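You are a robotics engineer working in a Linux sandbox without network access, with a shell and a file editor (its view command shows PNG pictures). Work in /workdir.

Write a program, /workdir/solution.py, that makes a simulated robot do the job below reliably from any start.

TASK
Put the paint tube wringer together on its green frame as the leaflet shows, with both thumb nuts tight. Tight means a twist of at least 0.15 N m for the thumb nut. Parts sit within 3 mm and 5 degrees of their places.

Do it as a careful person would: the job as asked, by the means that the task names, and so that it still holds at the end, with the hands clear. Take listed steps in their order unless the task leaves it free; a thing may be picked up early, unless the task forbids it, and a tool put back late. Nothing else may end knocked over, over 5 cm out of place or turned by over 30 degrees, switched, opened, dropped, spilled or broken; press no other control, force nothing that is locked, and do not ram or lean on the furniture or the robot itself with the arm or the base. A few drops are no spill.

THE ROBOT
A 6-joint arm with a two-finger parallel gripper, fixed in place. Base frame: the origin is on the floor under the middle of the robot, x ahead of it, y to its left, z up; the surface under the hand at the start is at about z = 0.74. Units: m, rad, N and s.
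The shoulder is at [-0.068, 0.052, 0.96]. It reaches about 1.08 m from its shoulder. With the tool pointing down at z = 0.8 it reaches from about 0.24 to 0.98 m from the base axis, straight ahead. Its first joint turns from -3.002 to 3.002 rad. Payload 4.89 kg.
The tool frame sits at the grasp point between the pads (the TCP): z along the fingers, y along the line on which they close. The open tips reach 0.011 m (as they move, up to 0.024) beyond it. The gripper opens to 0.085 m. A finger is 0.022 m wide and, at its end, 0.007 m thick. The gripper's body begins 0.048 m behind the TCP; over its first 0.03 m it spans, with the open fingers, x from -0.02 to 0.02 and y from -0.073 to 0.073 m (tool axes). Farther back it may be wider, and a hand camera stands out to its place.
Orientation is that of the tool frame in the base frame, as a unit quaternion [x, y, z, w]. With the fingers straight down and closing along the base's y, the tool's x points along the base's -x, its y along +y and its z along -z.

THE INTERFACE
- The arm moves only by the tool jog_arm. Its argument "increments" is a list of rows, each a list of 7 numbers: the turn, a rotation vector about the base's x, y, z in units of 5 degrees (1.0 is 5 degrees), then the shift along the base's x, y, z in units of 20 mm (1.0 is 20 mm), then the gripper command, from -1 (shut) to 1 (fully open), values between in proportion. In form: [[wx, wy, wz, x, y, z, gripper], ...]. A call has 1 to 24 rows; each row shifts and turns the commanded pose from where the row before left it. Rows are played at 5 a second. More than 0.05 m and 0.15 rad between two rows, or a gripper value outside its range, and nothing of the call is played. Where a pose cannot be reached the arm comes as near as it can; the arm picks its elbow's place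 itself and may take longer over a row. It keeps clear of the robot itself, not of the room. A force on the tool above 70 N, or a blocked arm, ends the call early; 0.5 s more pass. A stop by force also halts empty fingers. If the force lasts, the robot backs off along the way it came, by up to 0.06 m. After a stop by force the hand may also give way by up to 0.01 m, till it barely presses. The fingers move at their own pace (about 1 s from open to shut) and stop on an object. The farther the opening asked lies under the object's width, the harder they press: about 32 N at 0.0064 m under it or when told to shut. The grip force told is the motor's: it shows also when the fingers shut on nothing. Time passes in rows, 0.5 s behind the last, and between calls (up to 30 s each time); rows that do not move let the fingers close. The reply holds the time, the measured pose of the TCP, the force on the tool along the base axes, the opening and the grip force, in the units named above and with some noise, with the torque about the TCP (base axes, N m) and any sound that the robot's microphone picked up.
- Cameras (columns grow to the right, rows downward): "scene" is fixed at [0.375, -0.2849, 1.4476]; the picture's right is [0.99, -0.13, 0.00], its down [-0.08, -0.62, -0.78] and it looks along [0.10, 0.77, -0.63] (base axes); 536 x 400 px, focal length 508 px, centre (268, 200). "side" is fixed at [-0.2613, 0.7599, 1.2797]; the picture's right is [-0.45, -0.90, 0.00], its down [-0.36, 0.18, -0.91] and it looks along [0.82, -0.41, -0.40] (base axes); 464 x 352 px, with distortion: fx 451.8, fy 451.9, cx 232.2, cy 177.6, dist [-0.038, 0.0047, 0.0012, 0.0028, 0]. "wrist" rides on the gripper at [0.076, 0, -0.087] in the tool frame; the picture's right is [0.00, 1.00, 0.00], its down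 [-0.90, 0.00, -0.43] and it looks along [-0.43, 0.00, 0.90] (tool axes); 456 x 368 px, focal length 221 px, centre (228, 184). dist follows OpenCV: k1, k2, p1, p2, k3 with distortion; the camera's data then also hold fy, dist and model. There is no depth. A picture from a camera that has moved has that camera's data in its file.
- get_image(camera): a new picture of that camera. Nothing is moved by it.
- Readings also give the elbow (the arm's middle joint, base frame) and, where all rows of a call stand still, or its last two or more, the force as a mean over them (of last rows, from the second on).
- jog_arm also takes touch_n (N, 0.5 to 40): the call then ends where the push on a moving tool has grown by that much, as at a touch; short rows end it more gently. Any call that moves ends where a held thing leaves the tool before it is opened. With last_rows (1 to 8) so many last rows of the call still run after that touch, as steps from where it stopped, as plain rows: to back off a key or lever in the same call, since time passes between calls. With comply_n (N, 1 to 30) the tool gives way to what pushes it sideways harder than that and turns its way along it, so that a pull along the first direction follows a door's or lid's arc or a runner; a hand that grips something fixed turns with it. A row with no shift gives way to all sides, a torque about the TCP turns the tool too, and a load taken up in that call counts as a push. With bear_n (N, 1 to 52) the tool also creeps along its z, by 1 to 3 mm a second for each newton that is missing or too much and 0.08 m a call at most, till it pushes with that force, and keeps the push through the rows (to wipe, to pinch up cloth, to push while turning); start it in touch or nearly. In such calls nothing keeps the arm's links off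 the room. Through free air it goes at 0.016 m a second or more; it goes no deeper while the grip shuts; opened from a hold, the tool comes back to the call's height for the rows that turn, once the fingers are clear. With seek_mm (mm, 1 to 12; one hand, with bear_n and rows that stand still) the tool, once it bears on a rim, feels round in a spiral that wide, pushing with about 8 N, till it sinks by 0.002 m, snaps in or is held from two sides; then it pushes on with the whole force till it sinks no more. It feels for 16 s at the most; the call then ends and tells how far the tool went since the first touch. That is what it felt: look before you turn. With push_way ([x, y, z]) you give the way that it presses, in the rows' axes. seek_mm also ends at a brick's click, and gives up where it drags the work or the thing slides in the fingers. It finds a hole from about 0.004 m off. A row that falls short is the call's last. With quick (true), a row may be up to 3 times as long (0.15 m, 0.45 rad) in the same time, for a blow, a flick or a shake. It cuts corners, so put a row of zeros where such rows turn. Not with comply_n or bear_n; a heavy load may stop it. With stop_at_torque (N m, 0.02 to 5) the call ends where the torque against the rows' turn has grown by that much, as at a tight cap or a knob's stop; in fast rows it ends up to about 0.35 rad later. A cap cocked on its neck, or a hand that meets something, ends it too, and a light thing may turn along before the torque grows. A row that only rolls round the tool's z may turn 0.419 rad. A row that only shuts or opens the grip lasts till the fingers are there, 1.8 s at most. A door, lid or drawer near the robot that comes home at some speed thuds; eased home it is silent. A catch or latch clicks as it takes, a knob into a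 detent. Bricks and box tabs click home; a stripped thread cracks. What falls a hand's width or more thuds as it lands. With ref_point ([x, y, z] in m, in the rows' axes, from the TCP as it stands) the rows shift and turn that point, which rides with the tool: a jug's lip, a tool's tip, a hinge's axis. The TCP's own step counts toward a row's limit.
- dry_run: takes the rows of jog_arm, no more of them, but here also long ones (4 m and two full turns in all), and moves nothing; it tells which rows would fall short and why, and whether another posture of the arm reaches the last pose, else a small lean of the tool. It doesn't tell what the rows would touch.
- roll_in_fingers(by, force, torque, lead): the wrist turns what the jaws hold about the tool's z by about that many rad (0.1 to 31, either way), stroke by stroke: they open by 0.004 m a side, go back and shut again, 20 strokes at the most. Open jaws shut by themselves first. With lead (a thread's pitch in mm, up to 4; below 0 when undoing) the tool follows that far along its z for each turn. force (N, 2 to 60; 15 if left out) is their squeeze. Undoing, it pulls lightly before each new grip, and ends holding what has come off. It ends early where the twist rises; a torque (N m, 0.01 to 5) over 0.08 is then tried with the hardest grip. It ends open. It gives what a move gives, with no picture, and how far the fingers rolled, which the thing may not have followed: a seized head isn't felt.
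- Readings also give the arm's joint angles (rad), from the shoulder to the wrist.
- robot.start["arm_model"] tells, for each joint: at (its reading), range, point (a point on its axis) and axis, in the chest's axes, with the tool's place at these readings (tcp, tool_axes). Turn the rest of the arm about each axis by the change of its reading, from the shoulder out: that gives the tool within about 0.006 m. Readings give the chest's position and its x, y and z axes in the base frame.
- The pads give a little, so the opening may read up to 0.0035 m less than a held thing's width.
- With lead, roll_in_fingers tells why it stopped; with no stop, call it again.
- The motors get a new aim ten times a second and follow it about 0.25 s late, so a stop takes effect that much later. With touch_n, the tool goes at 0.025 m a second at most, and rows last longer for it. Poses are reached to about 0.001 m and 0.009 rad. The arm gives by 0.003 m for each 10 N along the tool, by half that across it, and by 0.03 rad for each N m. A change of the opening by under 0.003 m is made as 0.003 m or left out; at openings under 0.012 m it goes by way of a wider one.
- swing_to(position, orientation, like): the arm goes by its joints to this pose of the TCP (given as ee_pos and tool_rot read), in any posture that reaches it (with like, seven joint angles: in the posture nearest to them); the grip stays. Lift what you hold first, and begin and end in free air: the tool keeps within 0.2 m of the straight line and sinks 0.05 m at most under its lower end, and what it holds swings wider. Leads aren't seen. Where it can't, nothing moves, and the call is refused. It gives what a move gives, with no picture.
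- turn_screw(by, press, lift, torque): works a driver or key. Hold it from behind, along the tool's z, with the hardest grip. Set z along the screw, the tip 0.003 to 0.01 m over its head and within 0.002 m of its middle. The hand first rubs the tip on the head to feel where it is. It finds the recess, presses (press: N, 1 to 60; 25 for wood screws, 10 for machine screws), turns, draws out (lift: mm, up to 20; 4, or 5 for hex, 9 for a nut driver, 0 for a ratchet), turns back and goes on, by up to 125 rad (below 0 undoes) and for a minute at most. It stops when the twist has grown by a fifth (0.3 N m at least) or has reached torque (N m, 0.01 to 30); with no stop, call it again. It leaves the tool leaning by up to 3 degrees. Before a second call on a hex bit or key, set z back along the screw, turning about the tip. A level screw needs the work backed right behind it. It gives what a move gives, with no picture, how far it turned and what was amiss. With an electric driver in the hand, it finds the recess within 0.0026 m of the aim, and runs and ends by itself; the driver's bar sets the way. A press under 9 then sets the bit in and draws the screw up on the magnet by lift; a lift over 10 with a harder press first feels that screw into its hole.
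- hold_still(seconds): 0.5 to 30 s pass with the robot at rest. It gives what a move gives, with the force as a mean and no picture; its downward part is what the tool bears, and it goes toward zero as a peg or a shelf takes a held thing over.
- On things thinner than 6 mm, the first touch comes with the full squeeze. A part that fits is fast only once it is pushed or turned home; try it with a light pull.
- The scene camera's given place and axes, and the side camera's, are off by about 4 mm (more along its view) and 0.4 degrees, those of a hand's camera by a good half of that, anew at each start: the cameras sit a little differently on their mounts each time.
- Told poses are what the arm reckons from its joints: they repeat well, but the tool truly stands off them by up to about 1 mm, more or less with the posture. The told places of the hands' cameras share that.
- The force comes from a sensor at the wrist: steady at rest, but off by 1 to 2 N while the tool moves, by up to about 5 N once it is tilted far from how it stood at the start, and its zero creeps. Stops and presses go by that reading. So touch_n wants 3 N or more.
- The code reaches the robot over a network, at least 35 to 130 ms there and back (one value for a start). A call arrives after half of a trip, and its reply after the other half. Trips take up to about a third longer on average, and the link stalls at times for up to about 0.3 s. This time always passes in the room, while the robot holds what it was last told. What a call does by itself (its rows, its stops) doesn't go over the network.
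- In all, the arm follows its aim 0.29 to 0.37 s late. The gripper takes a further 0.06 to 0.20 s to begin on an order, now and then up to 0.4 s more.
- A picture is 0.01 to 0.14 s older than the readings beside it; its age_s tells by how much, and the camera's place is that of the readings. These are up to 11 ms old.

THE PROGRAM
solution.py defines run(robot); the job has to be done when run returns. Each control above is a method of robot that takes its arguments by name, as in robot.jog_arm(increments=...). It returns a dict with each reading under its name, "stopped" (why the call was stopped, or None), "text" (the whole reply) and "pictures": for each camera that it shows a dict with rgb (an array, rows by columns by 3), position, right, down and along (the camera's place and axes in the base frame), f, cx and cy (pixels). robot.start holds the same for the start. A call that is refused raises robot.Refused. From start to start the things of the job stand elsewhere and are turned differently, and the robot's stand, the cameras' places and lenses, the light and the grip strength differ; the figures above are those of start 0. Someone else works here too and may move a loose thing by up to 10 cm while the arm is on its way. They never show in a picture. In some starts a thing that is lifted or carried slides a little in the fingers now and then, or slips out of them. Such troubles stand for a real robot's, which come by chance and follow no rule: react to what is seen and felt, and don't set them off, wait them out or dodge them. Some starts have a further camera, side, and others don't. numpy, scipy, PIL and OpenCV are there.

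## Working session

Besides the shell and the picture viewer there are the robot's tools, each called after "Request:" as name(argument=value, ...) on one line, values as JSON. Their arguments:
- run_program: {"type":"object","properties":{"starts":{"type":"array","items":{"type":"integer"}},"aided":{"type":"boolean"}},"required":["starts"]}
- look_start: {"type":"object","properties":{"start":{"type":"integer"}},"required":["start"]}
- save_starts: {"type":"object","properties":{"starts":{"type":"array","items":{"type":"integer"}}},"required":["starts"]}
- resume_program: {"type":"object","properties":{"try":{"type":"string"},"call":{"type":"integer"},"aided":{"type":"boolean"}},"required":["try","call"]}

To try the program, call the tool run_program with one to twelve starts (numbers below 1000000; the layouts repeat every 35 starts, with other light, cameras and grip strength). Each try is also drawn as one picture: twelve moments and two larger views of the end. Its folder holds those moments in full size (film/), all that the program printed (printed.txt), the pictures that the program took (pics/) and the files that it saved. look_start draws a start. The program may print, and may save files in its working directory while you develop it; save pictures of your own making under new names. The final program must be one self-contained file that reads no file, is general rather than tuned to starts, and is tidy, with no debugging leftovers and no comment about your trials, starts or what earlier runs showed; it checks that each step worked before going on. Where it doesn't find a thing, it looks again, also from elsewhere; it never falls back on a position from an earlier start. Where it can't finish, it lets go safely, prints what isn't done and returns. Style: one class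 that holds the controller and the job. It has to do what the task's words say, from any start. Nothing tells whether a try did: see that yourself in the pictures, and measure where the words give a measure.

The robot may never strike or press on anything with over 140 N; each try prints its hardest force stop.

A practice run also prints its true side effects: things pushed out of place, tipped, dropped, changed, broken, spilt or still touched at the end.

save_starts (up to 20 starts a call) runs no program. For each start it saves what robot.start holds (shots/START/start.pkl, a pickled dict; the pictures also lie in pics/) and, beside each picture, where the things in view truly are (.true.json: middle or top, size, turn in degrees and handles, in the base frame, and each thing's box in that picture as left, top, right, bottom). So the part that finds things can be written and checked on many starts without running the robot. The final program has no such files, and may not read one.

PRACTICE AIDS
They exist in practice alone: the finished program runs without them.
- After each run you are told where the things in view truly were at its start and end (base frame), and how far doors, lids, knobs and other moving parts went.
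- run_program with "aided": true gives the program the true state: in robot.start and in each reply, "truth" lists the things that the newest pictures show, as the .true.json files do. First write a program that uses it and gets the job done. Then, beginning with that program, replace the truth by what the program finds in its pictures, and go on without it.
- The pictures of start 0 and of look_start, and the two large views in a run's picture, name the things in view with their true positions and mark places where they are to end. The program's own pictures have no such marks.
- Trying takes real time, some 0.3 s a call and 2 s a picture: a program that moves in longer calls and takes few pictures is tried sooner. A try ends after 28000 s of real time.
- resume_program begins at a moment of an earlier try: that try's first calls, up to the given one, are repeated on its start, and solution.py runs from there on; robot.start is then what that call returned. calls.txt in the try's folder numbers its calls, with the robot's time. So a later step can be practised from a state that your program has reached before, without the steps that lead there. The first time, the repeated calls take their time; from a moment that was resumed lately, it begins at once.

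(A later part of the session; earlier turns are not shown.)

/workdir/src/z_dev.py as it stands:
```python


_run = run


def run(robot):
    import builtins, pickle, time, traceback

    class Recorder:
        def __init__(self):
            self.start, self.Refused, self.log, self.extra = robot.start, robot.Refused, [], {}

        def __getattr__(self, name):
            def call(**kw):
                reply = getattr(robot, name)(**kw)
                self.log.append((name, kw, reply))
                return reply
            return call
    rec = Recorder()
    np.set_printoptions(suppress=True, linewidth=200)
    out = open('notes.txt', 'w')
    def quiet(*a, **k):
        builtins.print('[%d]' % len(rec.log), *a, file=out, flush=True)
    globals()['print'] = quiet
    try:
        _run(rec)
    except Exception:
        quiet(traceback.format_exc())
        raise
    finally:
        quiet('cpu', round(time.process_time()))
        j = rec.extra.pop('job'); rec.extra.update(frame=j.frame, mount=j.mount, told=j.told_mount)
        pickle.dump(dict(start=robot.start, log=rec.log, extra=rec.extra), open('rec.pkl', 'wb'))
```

View /workdir/v/m.png

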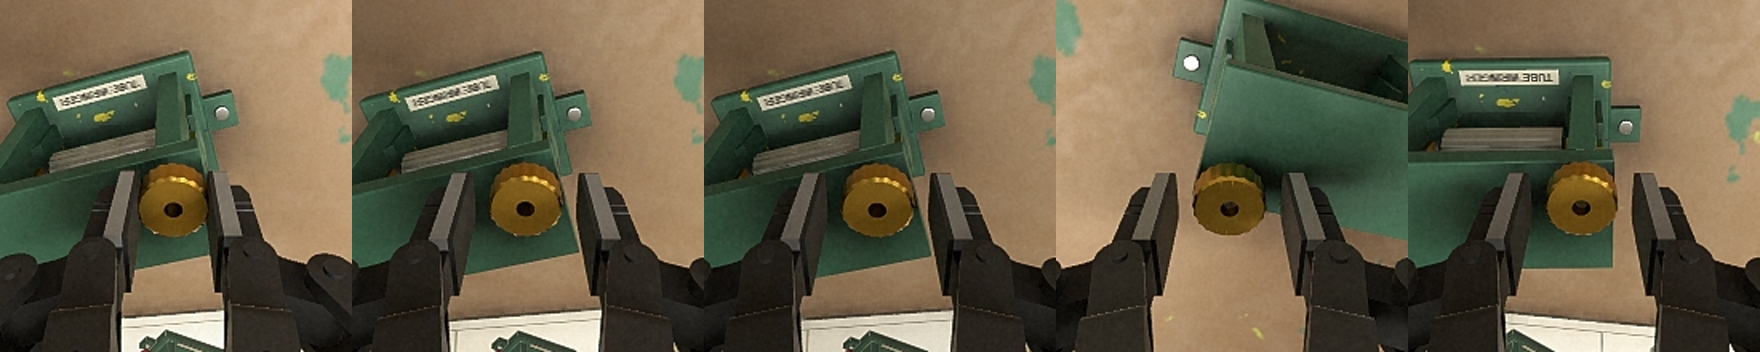

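```bash
cd /workdir && cat build.sh && wc -l src/*.py && cat src/a_geom.py
```

```text
cd /workdir
cat src/a_geom.py src/b_view.py src/c_ctrl.py src/d_job.py > dev/lib.py
cat dev/lib.py src/z_dev.py > solution.py
python3 -c "import solution"
  315 src/a_geom.py
  285 src/b_view.py
  243 src/c_ctrl.py
  277 src/d_job.py
    8 src/y_survey.py
   33 src/z_dev.py
 1161 total
"""Assembles the paint tube wringer on its frame, guided by the hand camera and by touch."""

from itertools import product
from types import SimpleNamespace

import cv2
import numpy as np
from scipy.spatial import ConvexHull
from scipy.spatial.transform import Rotation

MM = 0.001
DEG = np.pi / 180
TABLE_HEIGHT = 0.74
UP = np.array([0.0, 0.0, 1.0])
FINGERS_DOWN = np.diag([-1.0, 1.0, -1.0])
FULL_OPENING = 85 * MM


# Poses are 4 x 4 matrices.

def pose(position=(0, 0, 0), rotation=None):
    matrix = np.eye(4)
    matrix[:3, 3] = position
    if rotation is not None:
        matrix[:3, :3] = rotation
    return matrix


def turn(vector):
    return Rotation.from_rotvec(np.array(vector, float)).as_matrix()


def turn_vector(rotation):
    return Rotation.from_matrix(rotation).as_rotvec()


def inverse(matrix):
    return pose(-matrix[:3, 3] @ matrix[:3, :3], matrix[:3, :3].T)


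def moved(matrix, shift, vector=(0, 0, 0)):
    """The pose shifted, and turned about its own origin, in the outer axes."""
    return pose(matrix[:3, 3] + shift, turn(vector) @ matrix[:3, :3])


def carry(matrix, points):
    return np.asarray(points, float) @ matrix[:3, :3].T + matrix[:3, 3]


def unit(vectors):
    return vectors / np.maximum(np.linalg.norm(vectors, axis=-1, keepdims=True), 1e-12)


def apart(first, second):
    return np.linalg.norm(first[:3, 3] - second[:3, 3])


def turned_apart(first, second):
    return np.linalg.norm(turn_vector(first[:3, :3] @ second[:3, :3].T))


def tilt(tool):
    return np.arccos(np.clip(-tool[2, 2], -1, 1))


def backed(tool, distance):
    return tool @ pose((0, 0, -distance))


def bearing(vector):
    return np.arctan2(vector[1], vector[0])


def wrapped(angle):
    return (angle + np.pi) % (2 * np.pi) - np.pi


def swing(start, end):
    """The shortest rotation vector that takes one direction to another."""
    normal = np.cross(start, end)
    return unit(normal) * np.arctan2(np.linalg.norm(normal), start @ end)


def hand_axes(heading, lean=0.0):
    """Fingers down, leaning towards the heading; the camera trails and looks that way too."""
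    return turn(UP * heading) @ turn([0, -lean, 0]) @ FINGERS_DOWN


# A shape has lines (edges to look for), tubes (round walls) and convex solids.

def shape(lines=(), hulls=(), tubes=(), spacing=1.5):
    """Builds a shape in metres from line ends, corner clouds and (start, end, radius) in mm."""
    points, tangents = [np.zeros((0, 3))], [np.zeros((0, 3))]
    for start, end in np.array(lines, float).reshape(-1, 2, 3):
        points.append(dotted(start, end, spacing))
        tangents.append(np.tile(unit(end - start), (len(points[-1]), 1)))
    corners = [np.array(hull, float) * MM for hull in hulls]
    return SimpleNamespace(
        points=np.vstack(points) * MM, tangents=np.vstack(tangents), corners=corners,
        solids=[np.unique(ConvexHull(c).equations.round(7), axis=0) for c in corners],
        tubes=[(np.array(a) * MM, np.array(b) * MM, radius * MM) for a, b, radius in tubes],
        radius=np.linalg.norm(np.vstack(corners), axis=1).max(), spacing=spacing * MM)


def dotted(start, end, spacing):
    count = max(1, round(np.linalg.norm(end - start) / spacing))
    return start + np.outer((np.arange(count) + 0.5) / count, end - start)


def layer(outline, level, axis=2):
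    return np.insert(np.array(outline, float), axis, level, axis=1)


def rim(outline, level, axis=2):
    corners = layer(outline, level, axis)
    return list(zip(corners, np.roll(corners, -1, axis=0)))


def prism(outline, low, high, axis=2):
    return np.vstack([layer(outline, low, axis), layer(outline, high, axis)])


def prism_lines(outline, low, high, axis=2):
    sides = zip(layer(outline, low, axis), layer(outline, high, axis))
    return rim(outline, low, axis) + rim(outline, high, axis) + list(sides)


def oblong(x0, x1, y0, y1):
    return [(x0, y0), (x1, y0), (x1, y1), (x0, y1)]


def ring(radius, centre=(0, 0), count=32):
    angles = np.arange(count) * 2 * np.pi / count
    return np.c_[np.cos(angles), np.sin(angles)] * radius + centre


def frame_shape():
    """The frame: x runs along the rollers towards the knob, y away from the label."""
    base, stop = oblong(-61.7, 61.7, -44.7, 44.7), oblong(-55.8, -52.5, -19.9, 19.9)
    cheek = [(8.5, 12), (35.9, 12), (27.9, 92), (10.4, 92), (8.5, 89.2)]
    upright = cheek[1:] + [(8.5, 33.8), (-8.5, 33.8)] + [(-y, z) for y, z in cheek[:0:-1]]
    lines = prism_lines(base, 0, 12) + prism_lines(stop, 12, 46.8)
    hulls, tubes = [prism(base, 0, 12), prism(stop, 12, 46.8)], []
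    for side in (-1, 1):
        inner, outer, stud = side * 39.15, side * 50.85, (side * 45, side * 18)
        guide = [(inner, 12), (side * 35.3, 12), (side * 35.3, 41.7), (inner, 47.8)]
        tab = oblong(side * 61.7, side * 81.9, -11.8, 11.8)
        lines += prism_lines(upright, inner, outer, 0) + prism_lines(tab, 0, 7.4)
        lines += rim(ring(4.3, (side * 72, 0), 16), 9.8) + rim(ring(2.9, stud, 12), 113.3)
        hulls += [prism(oblong(inner, outer, -9, 9), 12, 33.8), prism(tab, 0, 7.4),
                  prism(ring(2.9, stud, 8), 92, 113.5)]
        tubes.append(((*stud, 92), (*stud, 112), 2.9))
        for half in (-1, 1):
            lines += prism_lines(guide, half * 8.5, half * 22.2, 1)
            hulls += [prism([(half * y, z) for y, z in cheek], inner, outer, 0),
                      prism(guide, half * 8.5, half * 22.2, 1)]
    return shape(lines, hulls, tubes, spacing=2.0)


def turned_shape(sections, axis, lines=(), spacing=1.5):
    """A round part from its sections (start, end, radius) along one axis."""
    lines, hulls, tubes = list(lines), [], []
    for start, end, radius in sections:
        circle = ring(radius, count=int(8 + 2 * radius))
        lines += rim(circle, start, axis) + rim(circle, end, axis)
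        hulls.append(prism(circle, start, end, axis))
        tubes.append((np.eye(3)[axis] * start, np.eye(3)[axis] * end, radius))
    return shape(lines, hulls, tubes, spacing)


def slider_shape(height):
    """An H-shaped block: its flanges face along x and straddle an upright."""
    half = [(9.2, -11.9), (9.2, 11.9), (6.7, 11.9), (6.7, 7.6), (-6.7, 7.6), (-6.7, 11.9)]
    boxes = oblong(-9.2, -6.7, -11.9, 11.9), oblong(6.7, 9.2, -11.9, 11.9), oblong(-9, 9, -7.6, 7.6)
    return shape(prism_lines(half + [(-x, -y) for x, y in half], -height / 2, height / 2),
                 [prism(box, -height / 2, height / 2) for box in boxes], spacing=1.0)


def plate_shape():
    outline = oblong(-57.7, 57.7, -27.7, 27.7)
    holes = rim(ring(3.7, (45, 18), 20), 4.8) + rim(ring(3.7, (-45, -18), 20), 4.8)
    return shape(prism_lines(outline, -5, 4.8) + holes, [prism(outline, -5, 4.8)], spacing=2.0)


def rest_shape():
    """The wooden roller rest: a board with two notched rails."""
    board = oblong(-55, 55, -60, 60)
    hulls, lines = [prism(board, 0, 6)], prism_lines(board, 0, 6)
    rail = [(-60, 6), (60, 6), (60, 26), (43, 26), (43, 16), (25, 16), (25, 26)]
    for side in (-1, 1):
        hulls.append(prism(oblong(side * 39, side * 49, -60, 60), 6, 26))
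        lines += prism_lines(rail + [(-y, z) for y, z in rail[:1:-1]], side * 39, side * 49, 0)
    return shape(lines, hulls, spacing=3.0)


FRAME, ROLLER_REST = frame_shape(), rest_shape()
LEAFLET = shape(hulls=[prism([(-7, 0), (186, 0), (128, 266)], -212, 212, 0)])
LEAFLET_FOOT = shape(hulls=[prism(oblong(-210, 210, -7, 7), 0, 1)])
BENCH_END = shape(hulls=[prism(oblong(450, 600, -600, 600), 0, 500)])
KNOB = turned_shape([(71.5, 84.5, 20.5)], 0)
ROLLER_SECTIONS = [(-33.8, 33.8, 13.3), (-50.4, -33.8, 7.9), (33.8, 50.4, 7.9)]
DRIVE_ROLLER = turned_shape(ROLLER_SECTIONS + [(50.4, 71.5, 5), (71.5, 84.5, 20.5)], 0, spacing=2.0)
UPPER_ROLLER = turned_shape(ROLLER_SECTIONS, 0, spacing=2.0)
SPACER, BLOCK, PLATE = slider_shape(12), slider_shape(14), plate_shape()
NUT = turned_shape([(-2.5, 7.8, 12.8), (-8, -2.5, 8)], 2, rim(ring(3, count=16), 7.8))


def tip_reach(opening):
    """How far the finger tips stand beyond the tool's centre at an opening."""
    return np.sqrt((57.5 * MM) ** 2 - (opening / 2 - 5.7 * MM) ** 2) - 33 * MM


def finger_shape(opening):
    """The pads and the linkage behind them, in the tool's axes."""
    gap, tip = opening / 2 / MM, tip_reach(opening) / MM
    pad = [(gap, tip + 0.3), (gap + 7.5, tip + 0.3), (gap + 7.5, tip - 38), (gap, tip - 38)]
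    back = [(gap + 7, tip - 15), (gap + 15, tip - 22), (gap + 16, tip - 38), (gap + 7, tip - 38)]
    link = [(gap, tip - 38), (gap + 30, tip - 40), (74, -80), (6, -80)]
    hulls = [prism(oblong(-30, 33, -45, 45), -100, -61.5)]
    for side in (-1, 1):
        for outline, half in ((pad, 11.3), (back, 9), (link, 21)):
            hulls.append(prism([(side * y, z) for y, z in outline], -half, half, 0))
    return shape(hulls=hulls)


def tip_corners(opening):
    return np.array(list(product((-11 * MM, 11 * MM), (-opening / 2 - 7 * MM, opening / 2 + 7 * MM),
                                 [tip_reach(opening)])))


def hand_balls(opening):
    """Balls (x, y, z, radius) that fill the fingers, the hand, its camera and the wrist."""
    gap, tip = opening / 2 / MM, tip_reach(opening) / MM
    balls = [(x, gap + 3.5, tip - depth, 3.5) for x in (-8, 0, 8) for depth in (3, 9, 16, 24, 32)]
    for x in (-1, 1):
        balls += [(4 * x, gap + 8, tip - 25, 6), (4 * x, gap + 11, tip - 35, 8)]
        for share in (0, 0.33, 0.67, 1):
            balls += [(14 * x, gap + 7.5 + share * (5.7 - gap), (tip - 44.5) * (1 - share) - 77.5 * share, 6),
                      (6 * x, gap + 25 + share * (36 - gap), (tip - 51) * (1 - share) - 78 * share, 10)]
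    balls += [(0, 30, -80, 22)]
    balls += [(x, -y, z, radius) for x, y, z, radius in balls]
    balls += [(0, 0, -82, 24), (0, 0, -110, 42), (82, 0, -100, 27), (58, 0, -128, 20)]
    balls += [(0, 0, -z, 55) for z in (145, 190, 235, 280)]
    return np.array(balls) * MM


def distance_to(model, points):
    """A lower bound of the distance from each point to a shape; below zero inside."""
    return np.min([(points @ planes[:, :3].T + planes[:, 3]).max(axis=1) for planes in model.solids], axis=0)


def hidden(points, eye, model):
    """Tells for each point whether the shape lies between it and the eye."""
    rays = eye - points
    result = np.zeros(len(points), bool)
    for planes in model.solids:
        height = points @ planes[:, :3].T + planes[:, 3] + 0.15 * MM
        rate = rays @ planes[:, :3].T
        cut = -height / np.where(np.abs(rate) < 1e-9, 1e-9, rate)
        enter = np.where(rate <= -1e-9, cut, 0).max(axis=1, initial=0)
        leave = np.where(rate > -1e-9, cut, 1).min(axis=1, initial=1)
        result |= enter < leave
    return result


def outline_points(model, eye):
    """Points and tangents of the edges and round walls of a shape, as seen from the eye."""
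    points, tangents = [model.points], [model.tangents]
    for start, end, radius in model.tubes:
        axis = unit(end - start)
        out = (eye - start) - axis * ((eye - start) @ axis)
        cosine = radius / max(np.linalg.norm(out), 1e-9)
        for side in (-1, 1) if cosine < 0.9 else ():
            across = side * np.sqrt(1 - cosine ** 2) * np.cross(axis, unit(out))
            points.append(dotted(start, end, model.spacing) + radius * (cosine * unit(out) + across))
            tangents.append(np.tile(axis, (len(points[-1]), 1)))
    return np.vstack(points), np.vstack(tangents)




def turns_about(axis, degrees):
    return [pose(rotation=turn(np.eye(3)[axis] * angle * DEG)) for angle in degrees]


def make_kind(name, model, coats, seats, alike, width, rest, tips, entry, **more):
    """A kind of part; lengths are given in mm.

    coats: its colours, each with the shape that bears it. seats: its places on the frame.
    alike: the turns that leave it as it was. width: what the fingers span on it.
    rest: its middle's height over the table. tips: the finger tips' level on it.
    entry: how far over its seat it first meets the frame.
    """
    details = dict(yaws=(0,), pitch=0, heights=(0,), grip_turn=0, offsets=(0,), play=(3, 3, 0.3, 0, 0, 8))
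    return SimpleNamespace(
        name=name, shape=model, coats=coats, seats=[pose(np.array(seat) * MM) for seat in seats], alike=alike,
        width=width * MM, rest=rest * MM, tips=tips * MM, entry=entry * MM, **{**details, **more})


ROLLS, HALF_TURNS = turns_about(0, range(-30, 31, 10)), turns_about(2, (0, 180))
DRIVE = make_kind("drive roller", DRIVE_ROLLER, {"steel": UPPER_ROLLER, "red": KNOB}, [(0, 0, 42)], ROLLS,
                  27, 15.5, -8, 58, yaws=range(0, 360, 6), pitch=4, heights=(0, 8), offsets=(6, 0, -8, 14),
                  play=(4, 4, 4, 0, 4, 5))
UPPER = make_kind("upper roller", UPPER_ROLLER, {"steel": UPPER_ROLLER}, [(0, 0, 70)],
                  [half @ roll for half in HALF_TURNS for roll in ROLLS],
                  27, 13.5, -8, 30, yaws=range(0, 180, 6), heights=(0, 9), offsets=(0, -10, 10), play=(4, 4, 4, 0, 5, 5))
SPACERS = make_kind("brass spacer", SPACER, {"brass": SPACER}, [(-45, 0, 56), (45, 0, 56)], HALF_TURNS,
                    19, 6, 0, 42, yaws=range(0, 180, 12), grip_turn=90)
BLOCKS = make_kind("pressure block", BLOCK, {"black": BLOCK}, [(-45, 0, 85), (45, 0, 85)], HALF_TURNS,
                   19, 7, -0.5, 14, yaws=range(0, 180, 12), grip_turn=90)
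BRIDGE = make_kind("bridge plate", PLATE, {"pale green": PLATE}, [(0, 0, 97)], HALF_TURNS,
                   56, 5, -3.5, 22, yaws=range(0, 180, 6), offsets=(0, -12, 12), play=(4, 4, 0.3, 0, 0, 5))
NUTS = make_kind("thumb nut", NUT, {"brass": NUT}, [(-45, -18, 110), (45, 18, 110)],
                 turns_about(2, range(0, 360, 15)), 26, 8, -4, 12, play=(3, 3, 0.3, 0, 0, 0))
LEAFLET_ORDER = (DRIVE, SPACERS, UPPER, BLOCKS, BRIDGE, NUTS)
```

```bash
cd /workdir && cat src/b_view.py
```

```text
# A view is a picture with its camera's pose. "Things" are pairs of a shape and its pose.

def make_view(picture):
    image = picture["rgb"].astype(np.float32)
    smooth = cv2.GaussianBlur(np.sqrt(image + 8) * 20, (0, 0), 0.6)
    axes = np.array([picture["right"], picture["down"], picture["along"]]).T
    return SimpleNamespace(
        image=image, f=picture["f"], centre=np.array([picture["cx"], picture["cy"]]) - 0.5,
        camera=pose(picture["position"], Rotation.from_matrix(axes).as_matrix()),
        slopes=[cv2.Sobel(smooth, -1, *order, scale=1 / 8) for order in ((1, 0), (0, 1))],
        blind=np.zeros(image.shape[:2], bool))


def project(view, points):
    seen = carry(inverse(view.camera), points)
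    return seen[..., :2] / np.maximum(seen[..., 2:], 0.005) * view.f + view.centre


def on_level(view, pixels, level):
    """Where the rays through pixels meet a level plane."""
    flat = (np.asarray(pixels, float) - view.centre) / view.f
    rays = np.concatenate([flat, np.ones_like(flat[..., :1])], axis=-1) @ view.camera[:3, :3].T
    return view.camera[:3, 3] + rays * (level - view.camera[2, 3]) / np.minimum(rays[..., 2:], -0.02)


def in_picture(view, pixels, margin=0):
    """Tells for each pixel whether it lies in the picture and clear of the hand."""
    height, width = view.blind.shape
    inside = np.all((pixels >= margin) & (pixels < (width - 1 - margin, height - 1 - margin)), axis=1)
    columns, rows = pixels[inside].round().astype(int).T
    inside[inside] = ~view.blind[rows, columns]
    return inside


def silhouette(view, things, grow=0):
    mask = np.zeros(view.blind.shape, np.uint8)
    for model, placing in things:
        for corners in model.corners:
            pixels = np.clip(project(view, carry(placing, corners)), -3000, 3000)
            cv2.fillConvexPoly(mask, cv2.convexHull((pixels * 8).round().astype(np.int32)), 1, shift=3)
    return cv2.dilate(mask, np.ones((2 * grow + 1,) * 2, np.uint8)) > 0


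def visible_edges(view, model, placing, others=()):
    """The edge points of a shape that a view shows, with their pixels and pixel normals."""
    eye = view.camera[:3, 3]
    own_eye = carry(inverse(placing), eye)
    own, tangents = outline_points(model, own_eye)
    points = carry(placing, own)
    pixels = project(view, points)
    along = project(view, carry(placing, own + 0.1 * MM * tangents)) - pixels
    keep = in_picture(view, pixels, 4)
    keep &= np.linalg.norm(along, axis=1) * np.linalg.norm(points - eye, axis=1) > 0.03 * MM * view.f
    keep[keep] = ~hidden(own[keep], own_eye, model)
    for other, where in others:
        back = inverse(where)
        keep[keep] = ~hidden(carry(back, points[keep]), carry(back, eye), other)
    along = unit(along[keep])
    return points[keep], pixels[keep], np.c_[-along[:, 1], along[:, 0]]


def find_edges(view, pixels, normals, reach):
    """Looks along each normal for the likeliest colour step: its offset and its strength."""
    offsets = np.arange(-np.ceil(2 * reach) - 1, np.ceil(2 * reach) + 2) / 2
    where = (pixels[:, None] + offsets[:, None] * normals[:, None]).astype(np.float32)
    across = sum(cv2.remap(slope, where, None, cv2.INTER_CUBIC) * normals[:, k, None, None]
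                 for k, slope in enumerate(view.slopes))
    strength = np.linalg.norm(across, axis=2)
    left, middle, right = strength[:, :-2], strength[:, 1:-1], strength[:, 2:]
    merit = (middle >= left) * (middle > right) * np.sqrt(middle) * np.exp(-(offsets[1:-1] / reach) ** 2)
    best = np.arange(len(pixels)), merit.argmax(axis=1)
    fine = 0.25 * (right - left)[best] / np.maximum((2 * middle - left - right)[best], 1e-6)
    return offsets[1:-1][best[1]] + np.clip(fine, -0.25, 0.25), middle[best] * (merit[best] > 0)


def edge_equations(view, model, placing, others, reach):
    """How the edges in a view answer to steps of the shape and of the camera, and their misses."""
    points, pixels, normals = visible_edges(view, model, placing, others)
    if not len(points):
        return np.zeros((0, 12)), np.zeros(0), np.zeros(0)
    misses, strength = find_edges(view, pixels, normals, reach)
    seen = carry(inverse(view.camera), points)
    rate = np.c_[normals, -(normals * seen[:, :2]).sum(axis=1) / seen[:, 2]] * view.f / seen[:, 2:]
    outer = rate @ view.camera[:3, :3].T
    rows = np.c_[outer, np.cross(points - placing[:3, 3], outer), -rate, -np.cross(seen, rate)]
    return rows, misses, np.clip((strength - 2.5) / 8, 0, 1)


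def refine(views, model, placing, play, axes=np.eye(3), others=(), reaches=(3, 2, 1.5, 1.2),
           camera_play=(0, 0)):
    """Fits a shape to the edges in the views, and with camera_play the camera's mount too.

    play is the doubt in the shape's place (3 in mm) and turn (3 in degrees) along the axes.
    The result has the pose, the mount's change and the share of the edges that were found.
    """
    doubt = np.r_[play, np.repeat(camera_play, 3)] * np.tile(np.repeat([MM, DEG], 3), 2)
    scale = np.kron(np.diag([1, 1, 0, 0]), axes) + np.diag(np.repeat([0, 1], 6))
    scale, total, mount = scale * doubt, np.zeros(12), np.eye(4)
    for reach in reaches:
        shifted = [SimpleNamespace(**{**vars(view), "camera": view.camera @ mount}) for view in views]
        rows, misses, trust = map(np.concatenate, zip(
            *(edge_equations(view, model, placing, others, reach) for view in shifted)))
        rows, step = rows @ scale, np.zeros(12)
        for softness in (1.0, 0.6, 0.4, 0.3, 0.3):
            weights = trust / (1 + ((misses - rows @ step) / (softness * reach)) ** 2) ** 2
            step = np.linalg.solve((rows.T * weights) @ rows + np.eye(12), (rows.T * weights) @ misses - total)
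        total, change = total + step, scale @ step
        placing, mount = moved(placing, change[:3], change[3:6]), mount @ pose(change[6:9], turn(change[9:]))
    found = trust * (np.abs(misses - rows @ step) < 0.7)
    return SimpleNamespace(pose=placing, mount=mount, share=found.sum() / max(len(found), 20), count=len(found))


def ramp(values, low, high):
    return np.clip((values - low) / (high - low), 0, 1)


def table_tones(tones, usable):
    """The table's tones around each pixel; they carry the light's and the camera's cast."""
    brown = usable & (np.abs(tones[..., 0] - 0.25) < 0.19) & (tones[..., 1] > 0.05)
    typical = np.float32(np.median(tones[brown], axis=0) if brown.sum() > 2000 else (0.19, 0.22, 4.8))
    weights = np.float32(usable & np.all(np.abs(tones - typical) < (0.08, 0.07, 0.8), axis=2))[..., None]
    sums = np.dstack([(tones - typical) * weights, weights])
    for _ in range(2):
        sums = cv2.blur(sums, (61, 61))
    return typical + sums[..., :3] / (sums[..., 3:] + 0.05)


def colour_maps(view):
    """How well each pixel suits each material, from 0 to 1."""
    if not hasattr(view, "colours"):
        image = cv2.GaussianBlur(view.image, (0, 0), 0.7)
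        red, green, blue = np.log(image + 6).transpose(2, 0, 1)
        tones = np.dstack([red - green, green - blue, green])
        warm, yellow, light = (tones - table_tones(tones, ~view.blind)).transpose(2, 0, 1)
        plain = ramp(warm, -0.36, -0.28) * ramp(warm, 0.25, 0.15)
        grey = plain * ramp(warm, -0.04, -0.09) * ramp(yellow, -0.04, -0.1)
        dark = plain * ramp(yellow, 0.3, 0.15)
        glare = ramp(image[..., :2].min(axis=2), 232, 248)
        view.colours = {
            "table": ramp(np.hypot(warm, yellow), 0.1, 0.06) * ramp(light, -0.9, -0.6),
            "green": ramp(red - green, 0.0, -0.2) * ramp(green - blue, -0.08, 0.0),
            "pale green": ramp(warm, -0.24, -0.32) * ramp(yellow - warm, 0.03, 0.1),
            "brass": np.maximum(ramp(yellow, 0.22, 0.38) * ramp(warm, -0.36, -0.28) * ramp(warm, 0.7, 0.5), glare),
            "black": np.maximum(dark * ramp(light, -0.6, -0.9), grey * ramp(light, 0.6, 0.3)),
            "steel": np.maximum(dark * ramp(light, -0.6, -0.9), grey),
            "red": ramp(warm, 0.4, 0.7) * ramp(yellow, 0.3, 0.1),
            "wood": ramp(yellow, 0.03, 0.08) * ramp(yellow, 0.5, 0.38) * ramp(warm, -0.12, -0.06),
            "paper": grey * ramp(light, -0.2, 0.1)}
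    return view.colours


def blobs(mask, least):
    """The pixels (column, row) of each patch of the mask that has at least so many."""
    count, labels, stats, _ = cv2.connectedComponentsWithStats(mask.astype(np.uint8))
    return [np.argwhere(labels == k)[:, ::-1] for k in range(1, count) if stats[k, cv2.CC_STAT_AREA] >= least]


def patch_area(view, pixels, level):
    """The area that a patch of pixels shows to the camera, if it lies at this level."""
    seen = carry(inverse(view.camera), on_level(view, pixels.mean(axis=0), level))
    return len(pixels) * (seen[2] / view.f) ** 2 * seen[2] / np.linalg.norm(seen)


def search(view, model, colour, placings, reach, others=()):
    """Slides each of the poses over the picture by up to reach pixels; gives (score, pose), best first."""
    suits = np.pad(np.where(view.blind | silhouette(view, others), np.nan, colour), reach, constant_values=np.nan)
    results = []
    for placing in placings:
        inside = silhouette(view, [(model, placing)]).astype(np.uint8)
        around = cv2.dilate(inside, np.ones((7, 7), np.uint8))
        x, y, width, height = cv2.boundingRect(around)
        if not inside.any():
            continue
        crop = suits[y:y + height + 2 * reach, x:x + width + 2 * reach]
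        known, crop = np.float32(~np.isnan(crop)), np.float32(np.nan_to_num(crop))
        score = 0
        for sign, mask in ((1, inside), (-1, around - inside)):
            mask = np.float32(mask[y:y + height, x:x + width])
            seen = np.maximum(cv2.matchTemplate(known, mask, cv2.TM_CCORR), 0.3 * mask.sum() + 1)
            score = score + sign * cv2.matchTemplate(crop, mask, cv2.TM_CCORR) / seen
        _, best, _, at = cv2.minMaxLoc(score)
        pixel = project(view, placing[:3, 3]) + at - reach
        results.append((best, pose(on_level(view, pixel, placing[2, 3]), placing[:3, :3])))
    return sorted(results, key=lambda result: -result[0])




def contrast(view, model, colour, placing, others=()):
    """How much more a shape's inside suits a colour than its surroundings do."""
    known = ~(view.blind | silhouette(view, others))
    inside = silhouette(view, [(model, placing)])
    around = silhouette(view, [(model, placing)], grow=3) & ~inside & known
    inside &= known
    return colour[inside].mean() - colour[around].mean() if min(inside.sum(), around.sum()) > 20 else 0.0


def exposure(view, model, placing, others=()):
    """The share of a shape that is in the picture and not behind the hand or the others."""
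    points = carry(placing, model.points[::4])
    shown = in_picture(view, project(view, points), 4)
    for other, where in others:
        back = inverse(where)
        shown[shown] = ~hidden(carry(back, points[shown]), carry(back, view.camera[:3, 3]), other)
    return shown.mean()


def coat_map(view, kind):
    return np.max([colour_maps(view)[colour] for colour in kind.coats], axis=0)


# A chart is a map of the work area round the frame, seen from above.

CELL = 2 * MM
CHART = np.stack(np.meshgrid(np.arange(-0.48, 0.43, CELL), np.arange(-0.42, 0.27, CELL), [0.0]), axis=-1)[:, :, 0]


def chart(views, frame, colour, height, others=()):
    """The mean of a colour over the views at a height above the table; steep, near views count most."""
    points, sums = carry(frame, CHART + UP * height), 0
    for view in views:
        usable = np.float32(~(view.blind | silhouette(view, others, grow=1)))
        layers = cv2.remap(np.dstack([colour_maps(view)[colour] * usable, usable]),
                           np.float32(project(view, points)), None, cv2.INTER_LINEAR)
        rays = view.camera[:3, 3] - points
        sums = sums + layers * (0.3 * rays[..., 2:] / (rays ** 2).sum(axis=2, keepdims=True)) ** 3
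    return np.float32(sums[..., 0] / (sums[..., 1] + 0.01))


def footprint(model, yaw, size):
    """A filter that weighs a shape's footprint against the band around it."""
    inside = np.zeros((2 * size + 1,) * 2, np.uint8)
    for corners in model.corners:
        cells = (corners @ turn(UP * yaw).T)[:, :2] / CELL + size
        cv2.fillConvexPoly(inside, cv2.convexHull(cells.round().astype(np.int32)), 1)
    around = cv2.dilate(inside, np.ones((9, 9), np.uint8)) - inside
    return np.float32(inside / inside.sum() - around / around.sum())


def chart_peaks(views, frame, coats, height, yaws, others=(), count=1):
    """The poses at which the charts best show all coats of a thing."""
    charts = {colour: chart(views, frame, colour, height, others) for colour in coats}
    size = int(max(model.radius for model in coats.values()) / CELL) + 6
    scores = np.array([np.min([cv2.filter2D(charts[colour], -1, footprint(model, yaw * DEG, size))
                               for colour, model in coats.items()], axis=0) for yaw in yaws])
    best, peaks = scores.max(axis=0), []
    while len(peaks) < count and best.max() > 0.12:
        row, column = np.unravel_index(best.argmax(), best.shape)
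        yaw = yaws[scores[:, row, column].argmax()]
        peaks.append(frame @ pose(CHART[row, column] + UP * height, turn(UP * yaw * DEG)))
        cv2.circle(best, (int(column), int(row)), size - 3, 0, -1)
    return peaks


def fit_part(views, kind, guess, yaws, others, screens, reach=8):
    """Fits a part near a guess, turned by any of the yaws: its pose and how sure that is.

    others may hide its edges; screens are those of them that never lie under it.
    """
    shown = np.array([exposure(view, kind.shape, guess, screens) for view in views])
    worth = shown ** 3 / [apart(view.camera, guess) for view in views]
    order = [k for k in np.argsort(-worth)[:5] if worth[k] > 0.15 * worth.max()]
    views, best = [views[k] for k in order], SimpleNamespace(kind=kind, pose=guess, score=0.0)
    play = np.array(kind.play) * (1 if len(views) > 1 else (1, 1, 0.1, 0, 0.1, 1))
    for height in kind.heights if len(views) > 1 else (0,):
        placings = [moved(guess, UP * height * MM, UP * yaw * DEG) for yaw in yaws]
        for view in views[:2]:
            for _, start in distinct(search(view, kind.shape, coat_map(view, kind), placings, reach, screens)):
                fit = refine(views, kind.shape, start, play, start[:3, :3], others, (3, 3, 2, 1.5, 1.2))
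                shade = np.average([contrast(each, kind.shape, coat_map(each, kind), fit.pose, screens)
                                    for each in views], weights=worth[order])
                whole = max(exposure(each, kind.shape, fit.pose, screens) for each in views)
                score = fit.share * np.sqrt(max(0.0, shade)) * ramp(whole, 0.3, 0.9)
                if score > best.score:
                    best = SimpleNamespace(kind=kind, pose=fit.pose, score=score, share=fit.share, shade=shade)
    return best


def distinct(results, count=3):
    """The best of the search's results that are turned clearly apart."""
    chosen = []
    for score, placing in results:
        if len(chosen) < count and all(abs(placing[:3, 0] @ other[:3, 0]) < 0.96 for _, other in chosen):
            chosen.append((score, placing))
    return chosen
```

```bash
cd /workdir && cat src/c_ctrl.py
```

```text
HOVER = 55 * MM
NUDGES = ((0, 0), (0, 0), (0.9, 0), (-0.9, 0), (0, 0.9), (0, -0.9), (1.8, 0), (-1.8, 0))


class Wringer:
    """Drives the arm and puts the wringer together."""

    def __init__(self, robot):
        self.robot = robot
        self.note(robot.start)
        self.opening = FULL_OPENING
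        self.told_mount = inverse(self.tool) @ make_view(robot.start["pictures"]["wrist"]).camera
        self.mount = self.told_mount
        self.arm = self.measure_arm(robot.start)
        self.table = TABLE_HEIGHT
        self.frame = None
        self.fixtures = []
        self.fitted = []
        self.loose = []
        self.held = None

    # The arm

    @staticmethod
    def measure_arm(start):
        model = start["arm_model"]
        points, axes = np.array(model["point"]), np.array(model["axis"])
        links = np.diff(points[[1, 3, 4]], axis=0)
        last = np.array(model["tcp"]) - points[5]
        return SimpleNamespace(
            shoulder=points[0] + start["chest position"], offset=(points[5] - points[0]) @ axes[1],
            span=np.linalg.norm(np.cross(links, axes[1]), axis=1).sum(),
            wrist=abs(last @ axes[5]), hand=last @ axes[6], roll_limit=model["range"][6][1])

    def posture(self, tool):
        """How much stretch the arm has to spare at a tool pose, and its last joint's angle."""
        arm = self.arm
        wrist = tool[:3, 3] - arm.hand * tool[:3, 2] - arm.shoulder
        swivel = bearing(wrist) - np.arcsin(min(1.0, arm.offset / np.hypot(*wrist[:2])))
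        side = np.array([-np.sin(swivel), np.cos(swivel), 0])
        ahead = unit(np.cross(tool[:3, 2], side))
        stretch = np.linalg.norm(wrist - arm.wrist * ahead - arm.offset * side)
        return arm.span - stretch, np.arctan2(ahead @ tool[:3, 1], -ahead @ tool[:3, 0])

    def reachable(self, tool, spare=6 * MM):
        stretch, roll = self.posture(tool)
        return spare <= stretch < 0.55 and abs(roll) < self.arm.roll_limit - 0.12

    def pulled_in(self, tool):
        """The pose, drawn towards the shoulder as far as the arm needs."""
        inwards = unit((self.arm.shoulder - tool[:3, 3]) * (1, 1, 0))
        for _ in range(3):
            tool = moved(tool, inwards * max(0.0, 4 * MM - self.posture(tool)[0]))
        return tool

    def note(self, reply):
        self.reply = reply
        self.tool = pose(reply["ee_pos"], Rotation.from_quat(reply["tool_rot"]).as_matrix())
        self.width = reply["width"]

    def follow(self, poses, rest=0, **options):
        """Plays one row for each pose and then rest still ones; tells whether all were played."""
        poses = [self.tool] + list(poses)
        poses += poses[-1:] * rest
        grip = float(np.clip(2 * self.opening / FULL_OPENING - 1, -1, 1))
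        rows = [np.r_[turn_vector(new[:3, :3] @ old[:3, :3].T) / (5 * DEG),
                      (new[:3, 3] - old[:3, 3]) / (20 * MM), grip].tolist()
                for old, new in zip(poses, poses[1:])]
        for first in range(0, len(rows), 24):
            self.note(self.robot.jog_arm(increments=rows[first:first + 24], **options))
            if self.reply["stopped"] or apart(self.tool, poses[min(first + 24, len(rows))]) > 10 * MM:
                return False
        return True

    def between(self, start, goal, step=35 * MM):
        """Poses on the straight way to the goal; the wrist turns the way that its joint allows."""
        lean = swing(start[:3, 2], goal[:3, 2])
        roll = turn_vector((turn(lean) @ start[:3, :3]).T @ goal[:3, :3])[2]
        joint = self.posture(goal)[1] - self.posture(start)[1]
        roll += 2 * np.pi * round((joint - roll) / (2 * np.pi))
        count = int(np.ceil(max(apart(start, goal) / step, np.hypot(roll, np.linalg.norm(lean)) / 0.14, 0.5)))
        return [pose(start[:3, 3] + share * (goal[:3, 3] - start[:3, 3]),
                     turn(share * lean) @ start[:3, :3] @ turn(UP * share * roll))
                for share in np.arange(1, count + 1) / count]

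    def obstacles(self, but=None):
        return self.fixtures + [(part.kind.shape, part.pose) for part in self.fitted + self.loose if part is not but]

    def clearance(self, tool, opening, things, laden=True):
        """The least gap that the hand and what it holds leave to the things."""
        balls = hand_balls(opening)
        if self.held and laden:
            points = carry(self.held.pose, self.held.kind.shape.points[::3])
            balls = np.vstack([balls, np.c_[points, np.zeros(len(points))]])
        centres, gap = carry(tool, balls[:, :3]), 0.03
        for model, placing in things:
            near = np.linalg.norm(centres - placing[:3, 3], axis=1) < model.radius + balls[:, 3] + 0.03
            if near.any():
                gaps = distance_to(model, carry(inverse(placing), centres[near])) - balls[near, 3]
                gap = min(gap, gaps.min())
        return gap

    def travel(self, goal, rest=3):
        """Goes to the goal through free air, by the lowest way that clears everything."""
        things, ways = self.obstacles(), []
        opening = self.width if self.held else max(self.width, self.opening)
        lowest = self.table + (0.075 if apart(self.tool, goal) > 0.03 else 0)
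        for level in lowest + np.arange(0, 0.2, 0.015):
            tops = [self.pulled_in(moved(end, UP * max(0.0, level - end[2, 3]))) for end in (self.tool, goal)]
            across = tops[:1] + [self.pulled_in(tool) for tool in self.between(*tops, step=20 * MM)]
            gap = min(self.clearance(tool, opening, things) for tool in across)
            ways.append((min(gap, 12 * MM) - 0.02 * level, across))
            if gap >= 12 * MM:
                break
        way = [self.tool]
        for tool in max(ways, key=lambda option: option[0])[1] + [goal]:
            way += self.between(way[-1], tool) if not np.allclose(way[-1], tool) else []
        return self.follow(way[1:], rest)

    def go(self, goal, step=12 * MM, rest=3):
        """Goes straight to the goal."""
        return self.follow(self.between(self.tool, goal, step), rest)

    def settle(self, goal):
        """Goes to a near goal and trims the small lag of the joints."""
        self.go(goal)
        for _ in range(6):
            skew = turned_apart(goal, self.tool) > 0.6 * DEG
            if np.linalg.norm((goal - self.tool)[:2, 3]) < 0.35 * MM and not skew:
                break
            self.go(goal if skew else moved(self.tool, 0.8 * (goal - self.tool)[:3, 3]), rest=2)
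        print("settled", np.round((goal - self.tool)[:3, 3] / MM, 2), round(turned_apart(goal, self.tool) / DEG, 2))

    def feel(self, shift, force, step=2 * MM):
        """Moves slowly by the shift; tells whether the tool met something on the way."""
        return not self.follow(self.between(self.tool, moved(self.tool, shift), step), touch_n=force)

    def set_fingers(self, opening):
        self.opening = opening
        self.follow([], rest=2)

    # Seeing

    def look(self):
        view = make_view(self.robot.get_image(camera="wrist")["pictures"]["wrist"])
        view.tool = pose(self.tool[:3, 3], view.camera[:3, :3] @ self.told_mount[:3, :3].T)
        view.camera = view.tool @ self.mount
        view.blind = silhouette(view, [(finger_shape(self.width), view.tool)], grow=2)
        return view

    def vantage(self, target, distance, heading, slope):
        """The tool pose at which the camera looks at the target, by slope degrees off straight down."""
        axes = hand_axes(heading, slope * DEG - np.arccos(self.mount[2, 2]))
        camera = np.asarray(target) - distance * axes @ self.mount[:3, 2]
        return pose(camera - axes @ self.mount[:3, 3], axes)

    def look_at(self, target, distance, heading=None, slope=10, lowest=0.065):
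        """Takes a picture of the target from the nearest vantage that the arm can take."""
        if heading is None:
            heading = bearing(target - self.arm.shoulder)
        options = product((0, 0.03, 0.07), range(-150, 181, 15), range(0, 56, 5))
        things = self.obstacles()
        for back, aside, steep in sorted(options, key=lambda o: 600 * o[0] + 0.4 * abs(o[1]) + abs(o[2] - slope)):
            tool = self.vantage(target, distance + back, heading + aside * DEG, steep)
            if (tool[2, 3] > self.table + lowest and self.reachable(tool)
                    and self.clearance(tool, FULL_OPENING, things) > 15 * MM):
                self.travel(tool)
                return self.look()
        return None

    # The frame

    def green_places(self, view):
        """Where a view shows green things as large as the frame, the largest first."""
        level = self.table + 0.03
        patches = sorted(blobs((colour_maps(view)["green"] > 0.5) & ~view.blind, 100), key=len, reverse=True)
        places = [on_level(view, patch.mean(axis=0), level) for patch in patches
                  if 0.005 < patch_area(view, patch, level) < 0.03]
        return [place for place in places if 0.3 < np.hypot(*place[:2]) < 1.15]

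    def match_frame(self, view):
        for place in self.green_places(view)[:3]:
            placings = [pose((*place[:2], self.table), turn(UP * yaw * DEG)) for yaw in range(0, 180, 6)]
            for _ in range(2):
                score, best = search(view, FRAME, colour_maps(view)["green"], placings, 25)[0]
                placings = [moved(best, 0, UP * yaw * DEG) for yaw in range(-12, 13, 3)]
            fit = refine([view], FRAME, best, (9, 9, 3, 0, 0, 5))
            print("frame match", round(score, 2), round(fit.share, 2))
            if score > 0.55 and fit.share > 0.25:
                return fit.pose
        return None

    def frame_leads(self):
        """Places worth a look for the frame: green things in sight, then all round the arm."""
        for picture in self.robot.start["pictures"].values():
            yield from self.green_places(make_view(picture))[:2]
        for aside in (0, 30, -30, 60, -60, 90, -90):
            angle = np.clip(bearing(self.robot.start["ee_pos"]) + aside * DEG, -2.5, 2.5)
            yield np.array([0.8 * np.cos(angle), 0.8 * np.sin(angle), self.table])

    def find_frame(self):
        for lead in self.frame_leads():
            view = self.look_at(lead, 0.42, slope=20, lowest=0.31)
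            self.frame = self.match_frame(view) if view else None
            if self.frame is not None:
                self.fixtures = [(FRAME, self.frame)]
                return view
        raise RuntimeError("the green frame wasn't found")

    def face_frame(self, views):
        """Turns the frame's pose so that its label is where the views show it."""
        label = layer(list(product(range(-24, 25, 3), (-37, -35, -33))), 12) * MM
        options, brightness = [self.frame, moved(self.frame, 0, UP * np.pi)], []
        for placing in options:
            shades = []
            for view in views:
                pixels = project(view, carry(placing, label))
                shown = in_picture(view, pixels) & ~hidden(label, carry(inverse(placing), view.camera[:3, 3]), FRAME)
                columns, rows = pixels[shown].round().astype(int).T
                shades += list(1 - colour_maps(view)["green"][rows, columns])
            brightness.append(np.mean(shades) if shades else 0.5)
        print("label", np.round(brightness, 2))
        self.frame = options[int(np.argmax(brightness))]

    def calibrate(self):
        """Looks at the frame from several sides and fits both its pose and the camera's mount."""
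        middle = carry(self.frame, UP * 0.06)
        outward = bearing(middle - self.arm.shoulder)
        stations = ((0, 45, 0.2), (-60, 30, 0.2), (-130, 5, 0.21), (0, 5, 0.27), (60, 30, 0.2), (115, 5, 0.21))
        views = [self.look_at(middle, distance, outward + aside * DEG, slope, lowest=0.15)
                 for aside, slope, distance in stations]
        views = [view for view in views if view]
        self.face_frame(views)
        fit = refine(views, FRAME, self.frame, (9, 9, 2, 0, 0, 3), camera_play=(3, 0.3),
                     reaches=(6, 5, 4, 3, 2, 1.5, 1.2, 1.2))
        self.frame, self.mount, self.table = fit.pose, self.mount @ fit.mount, fit.pose[2, 3]
        self.fixtures[0] = (FRAME, self.frame)
        for view in views:
            view.camera = view.tool @ self.mount
        print("frame", np.round(self.frame[:3, 3] / MM, 1), round(bearing(self.frame[:, 0]) / DEG, 2), "share", round(fit.share, 2),
              "mount", np.round(self.mount[:3, 3] / MM, 2), np.round(turn_vector(fit.mount[:3, :3]) / DEG, 2))
        return views
```

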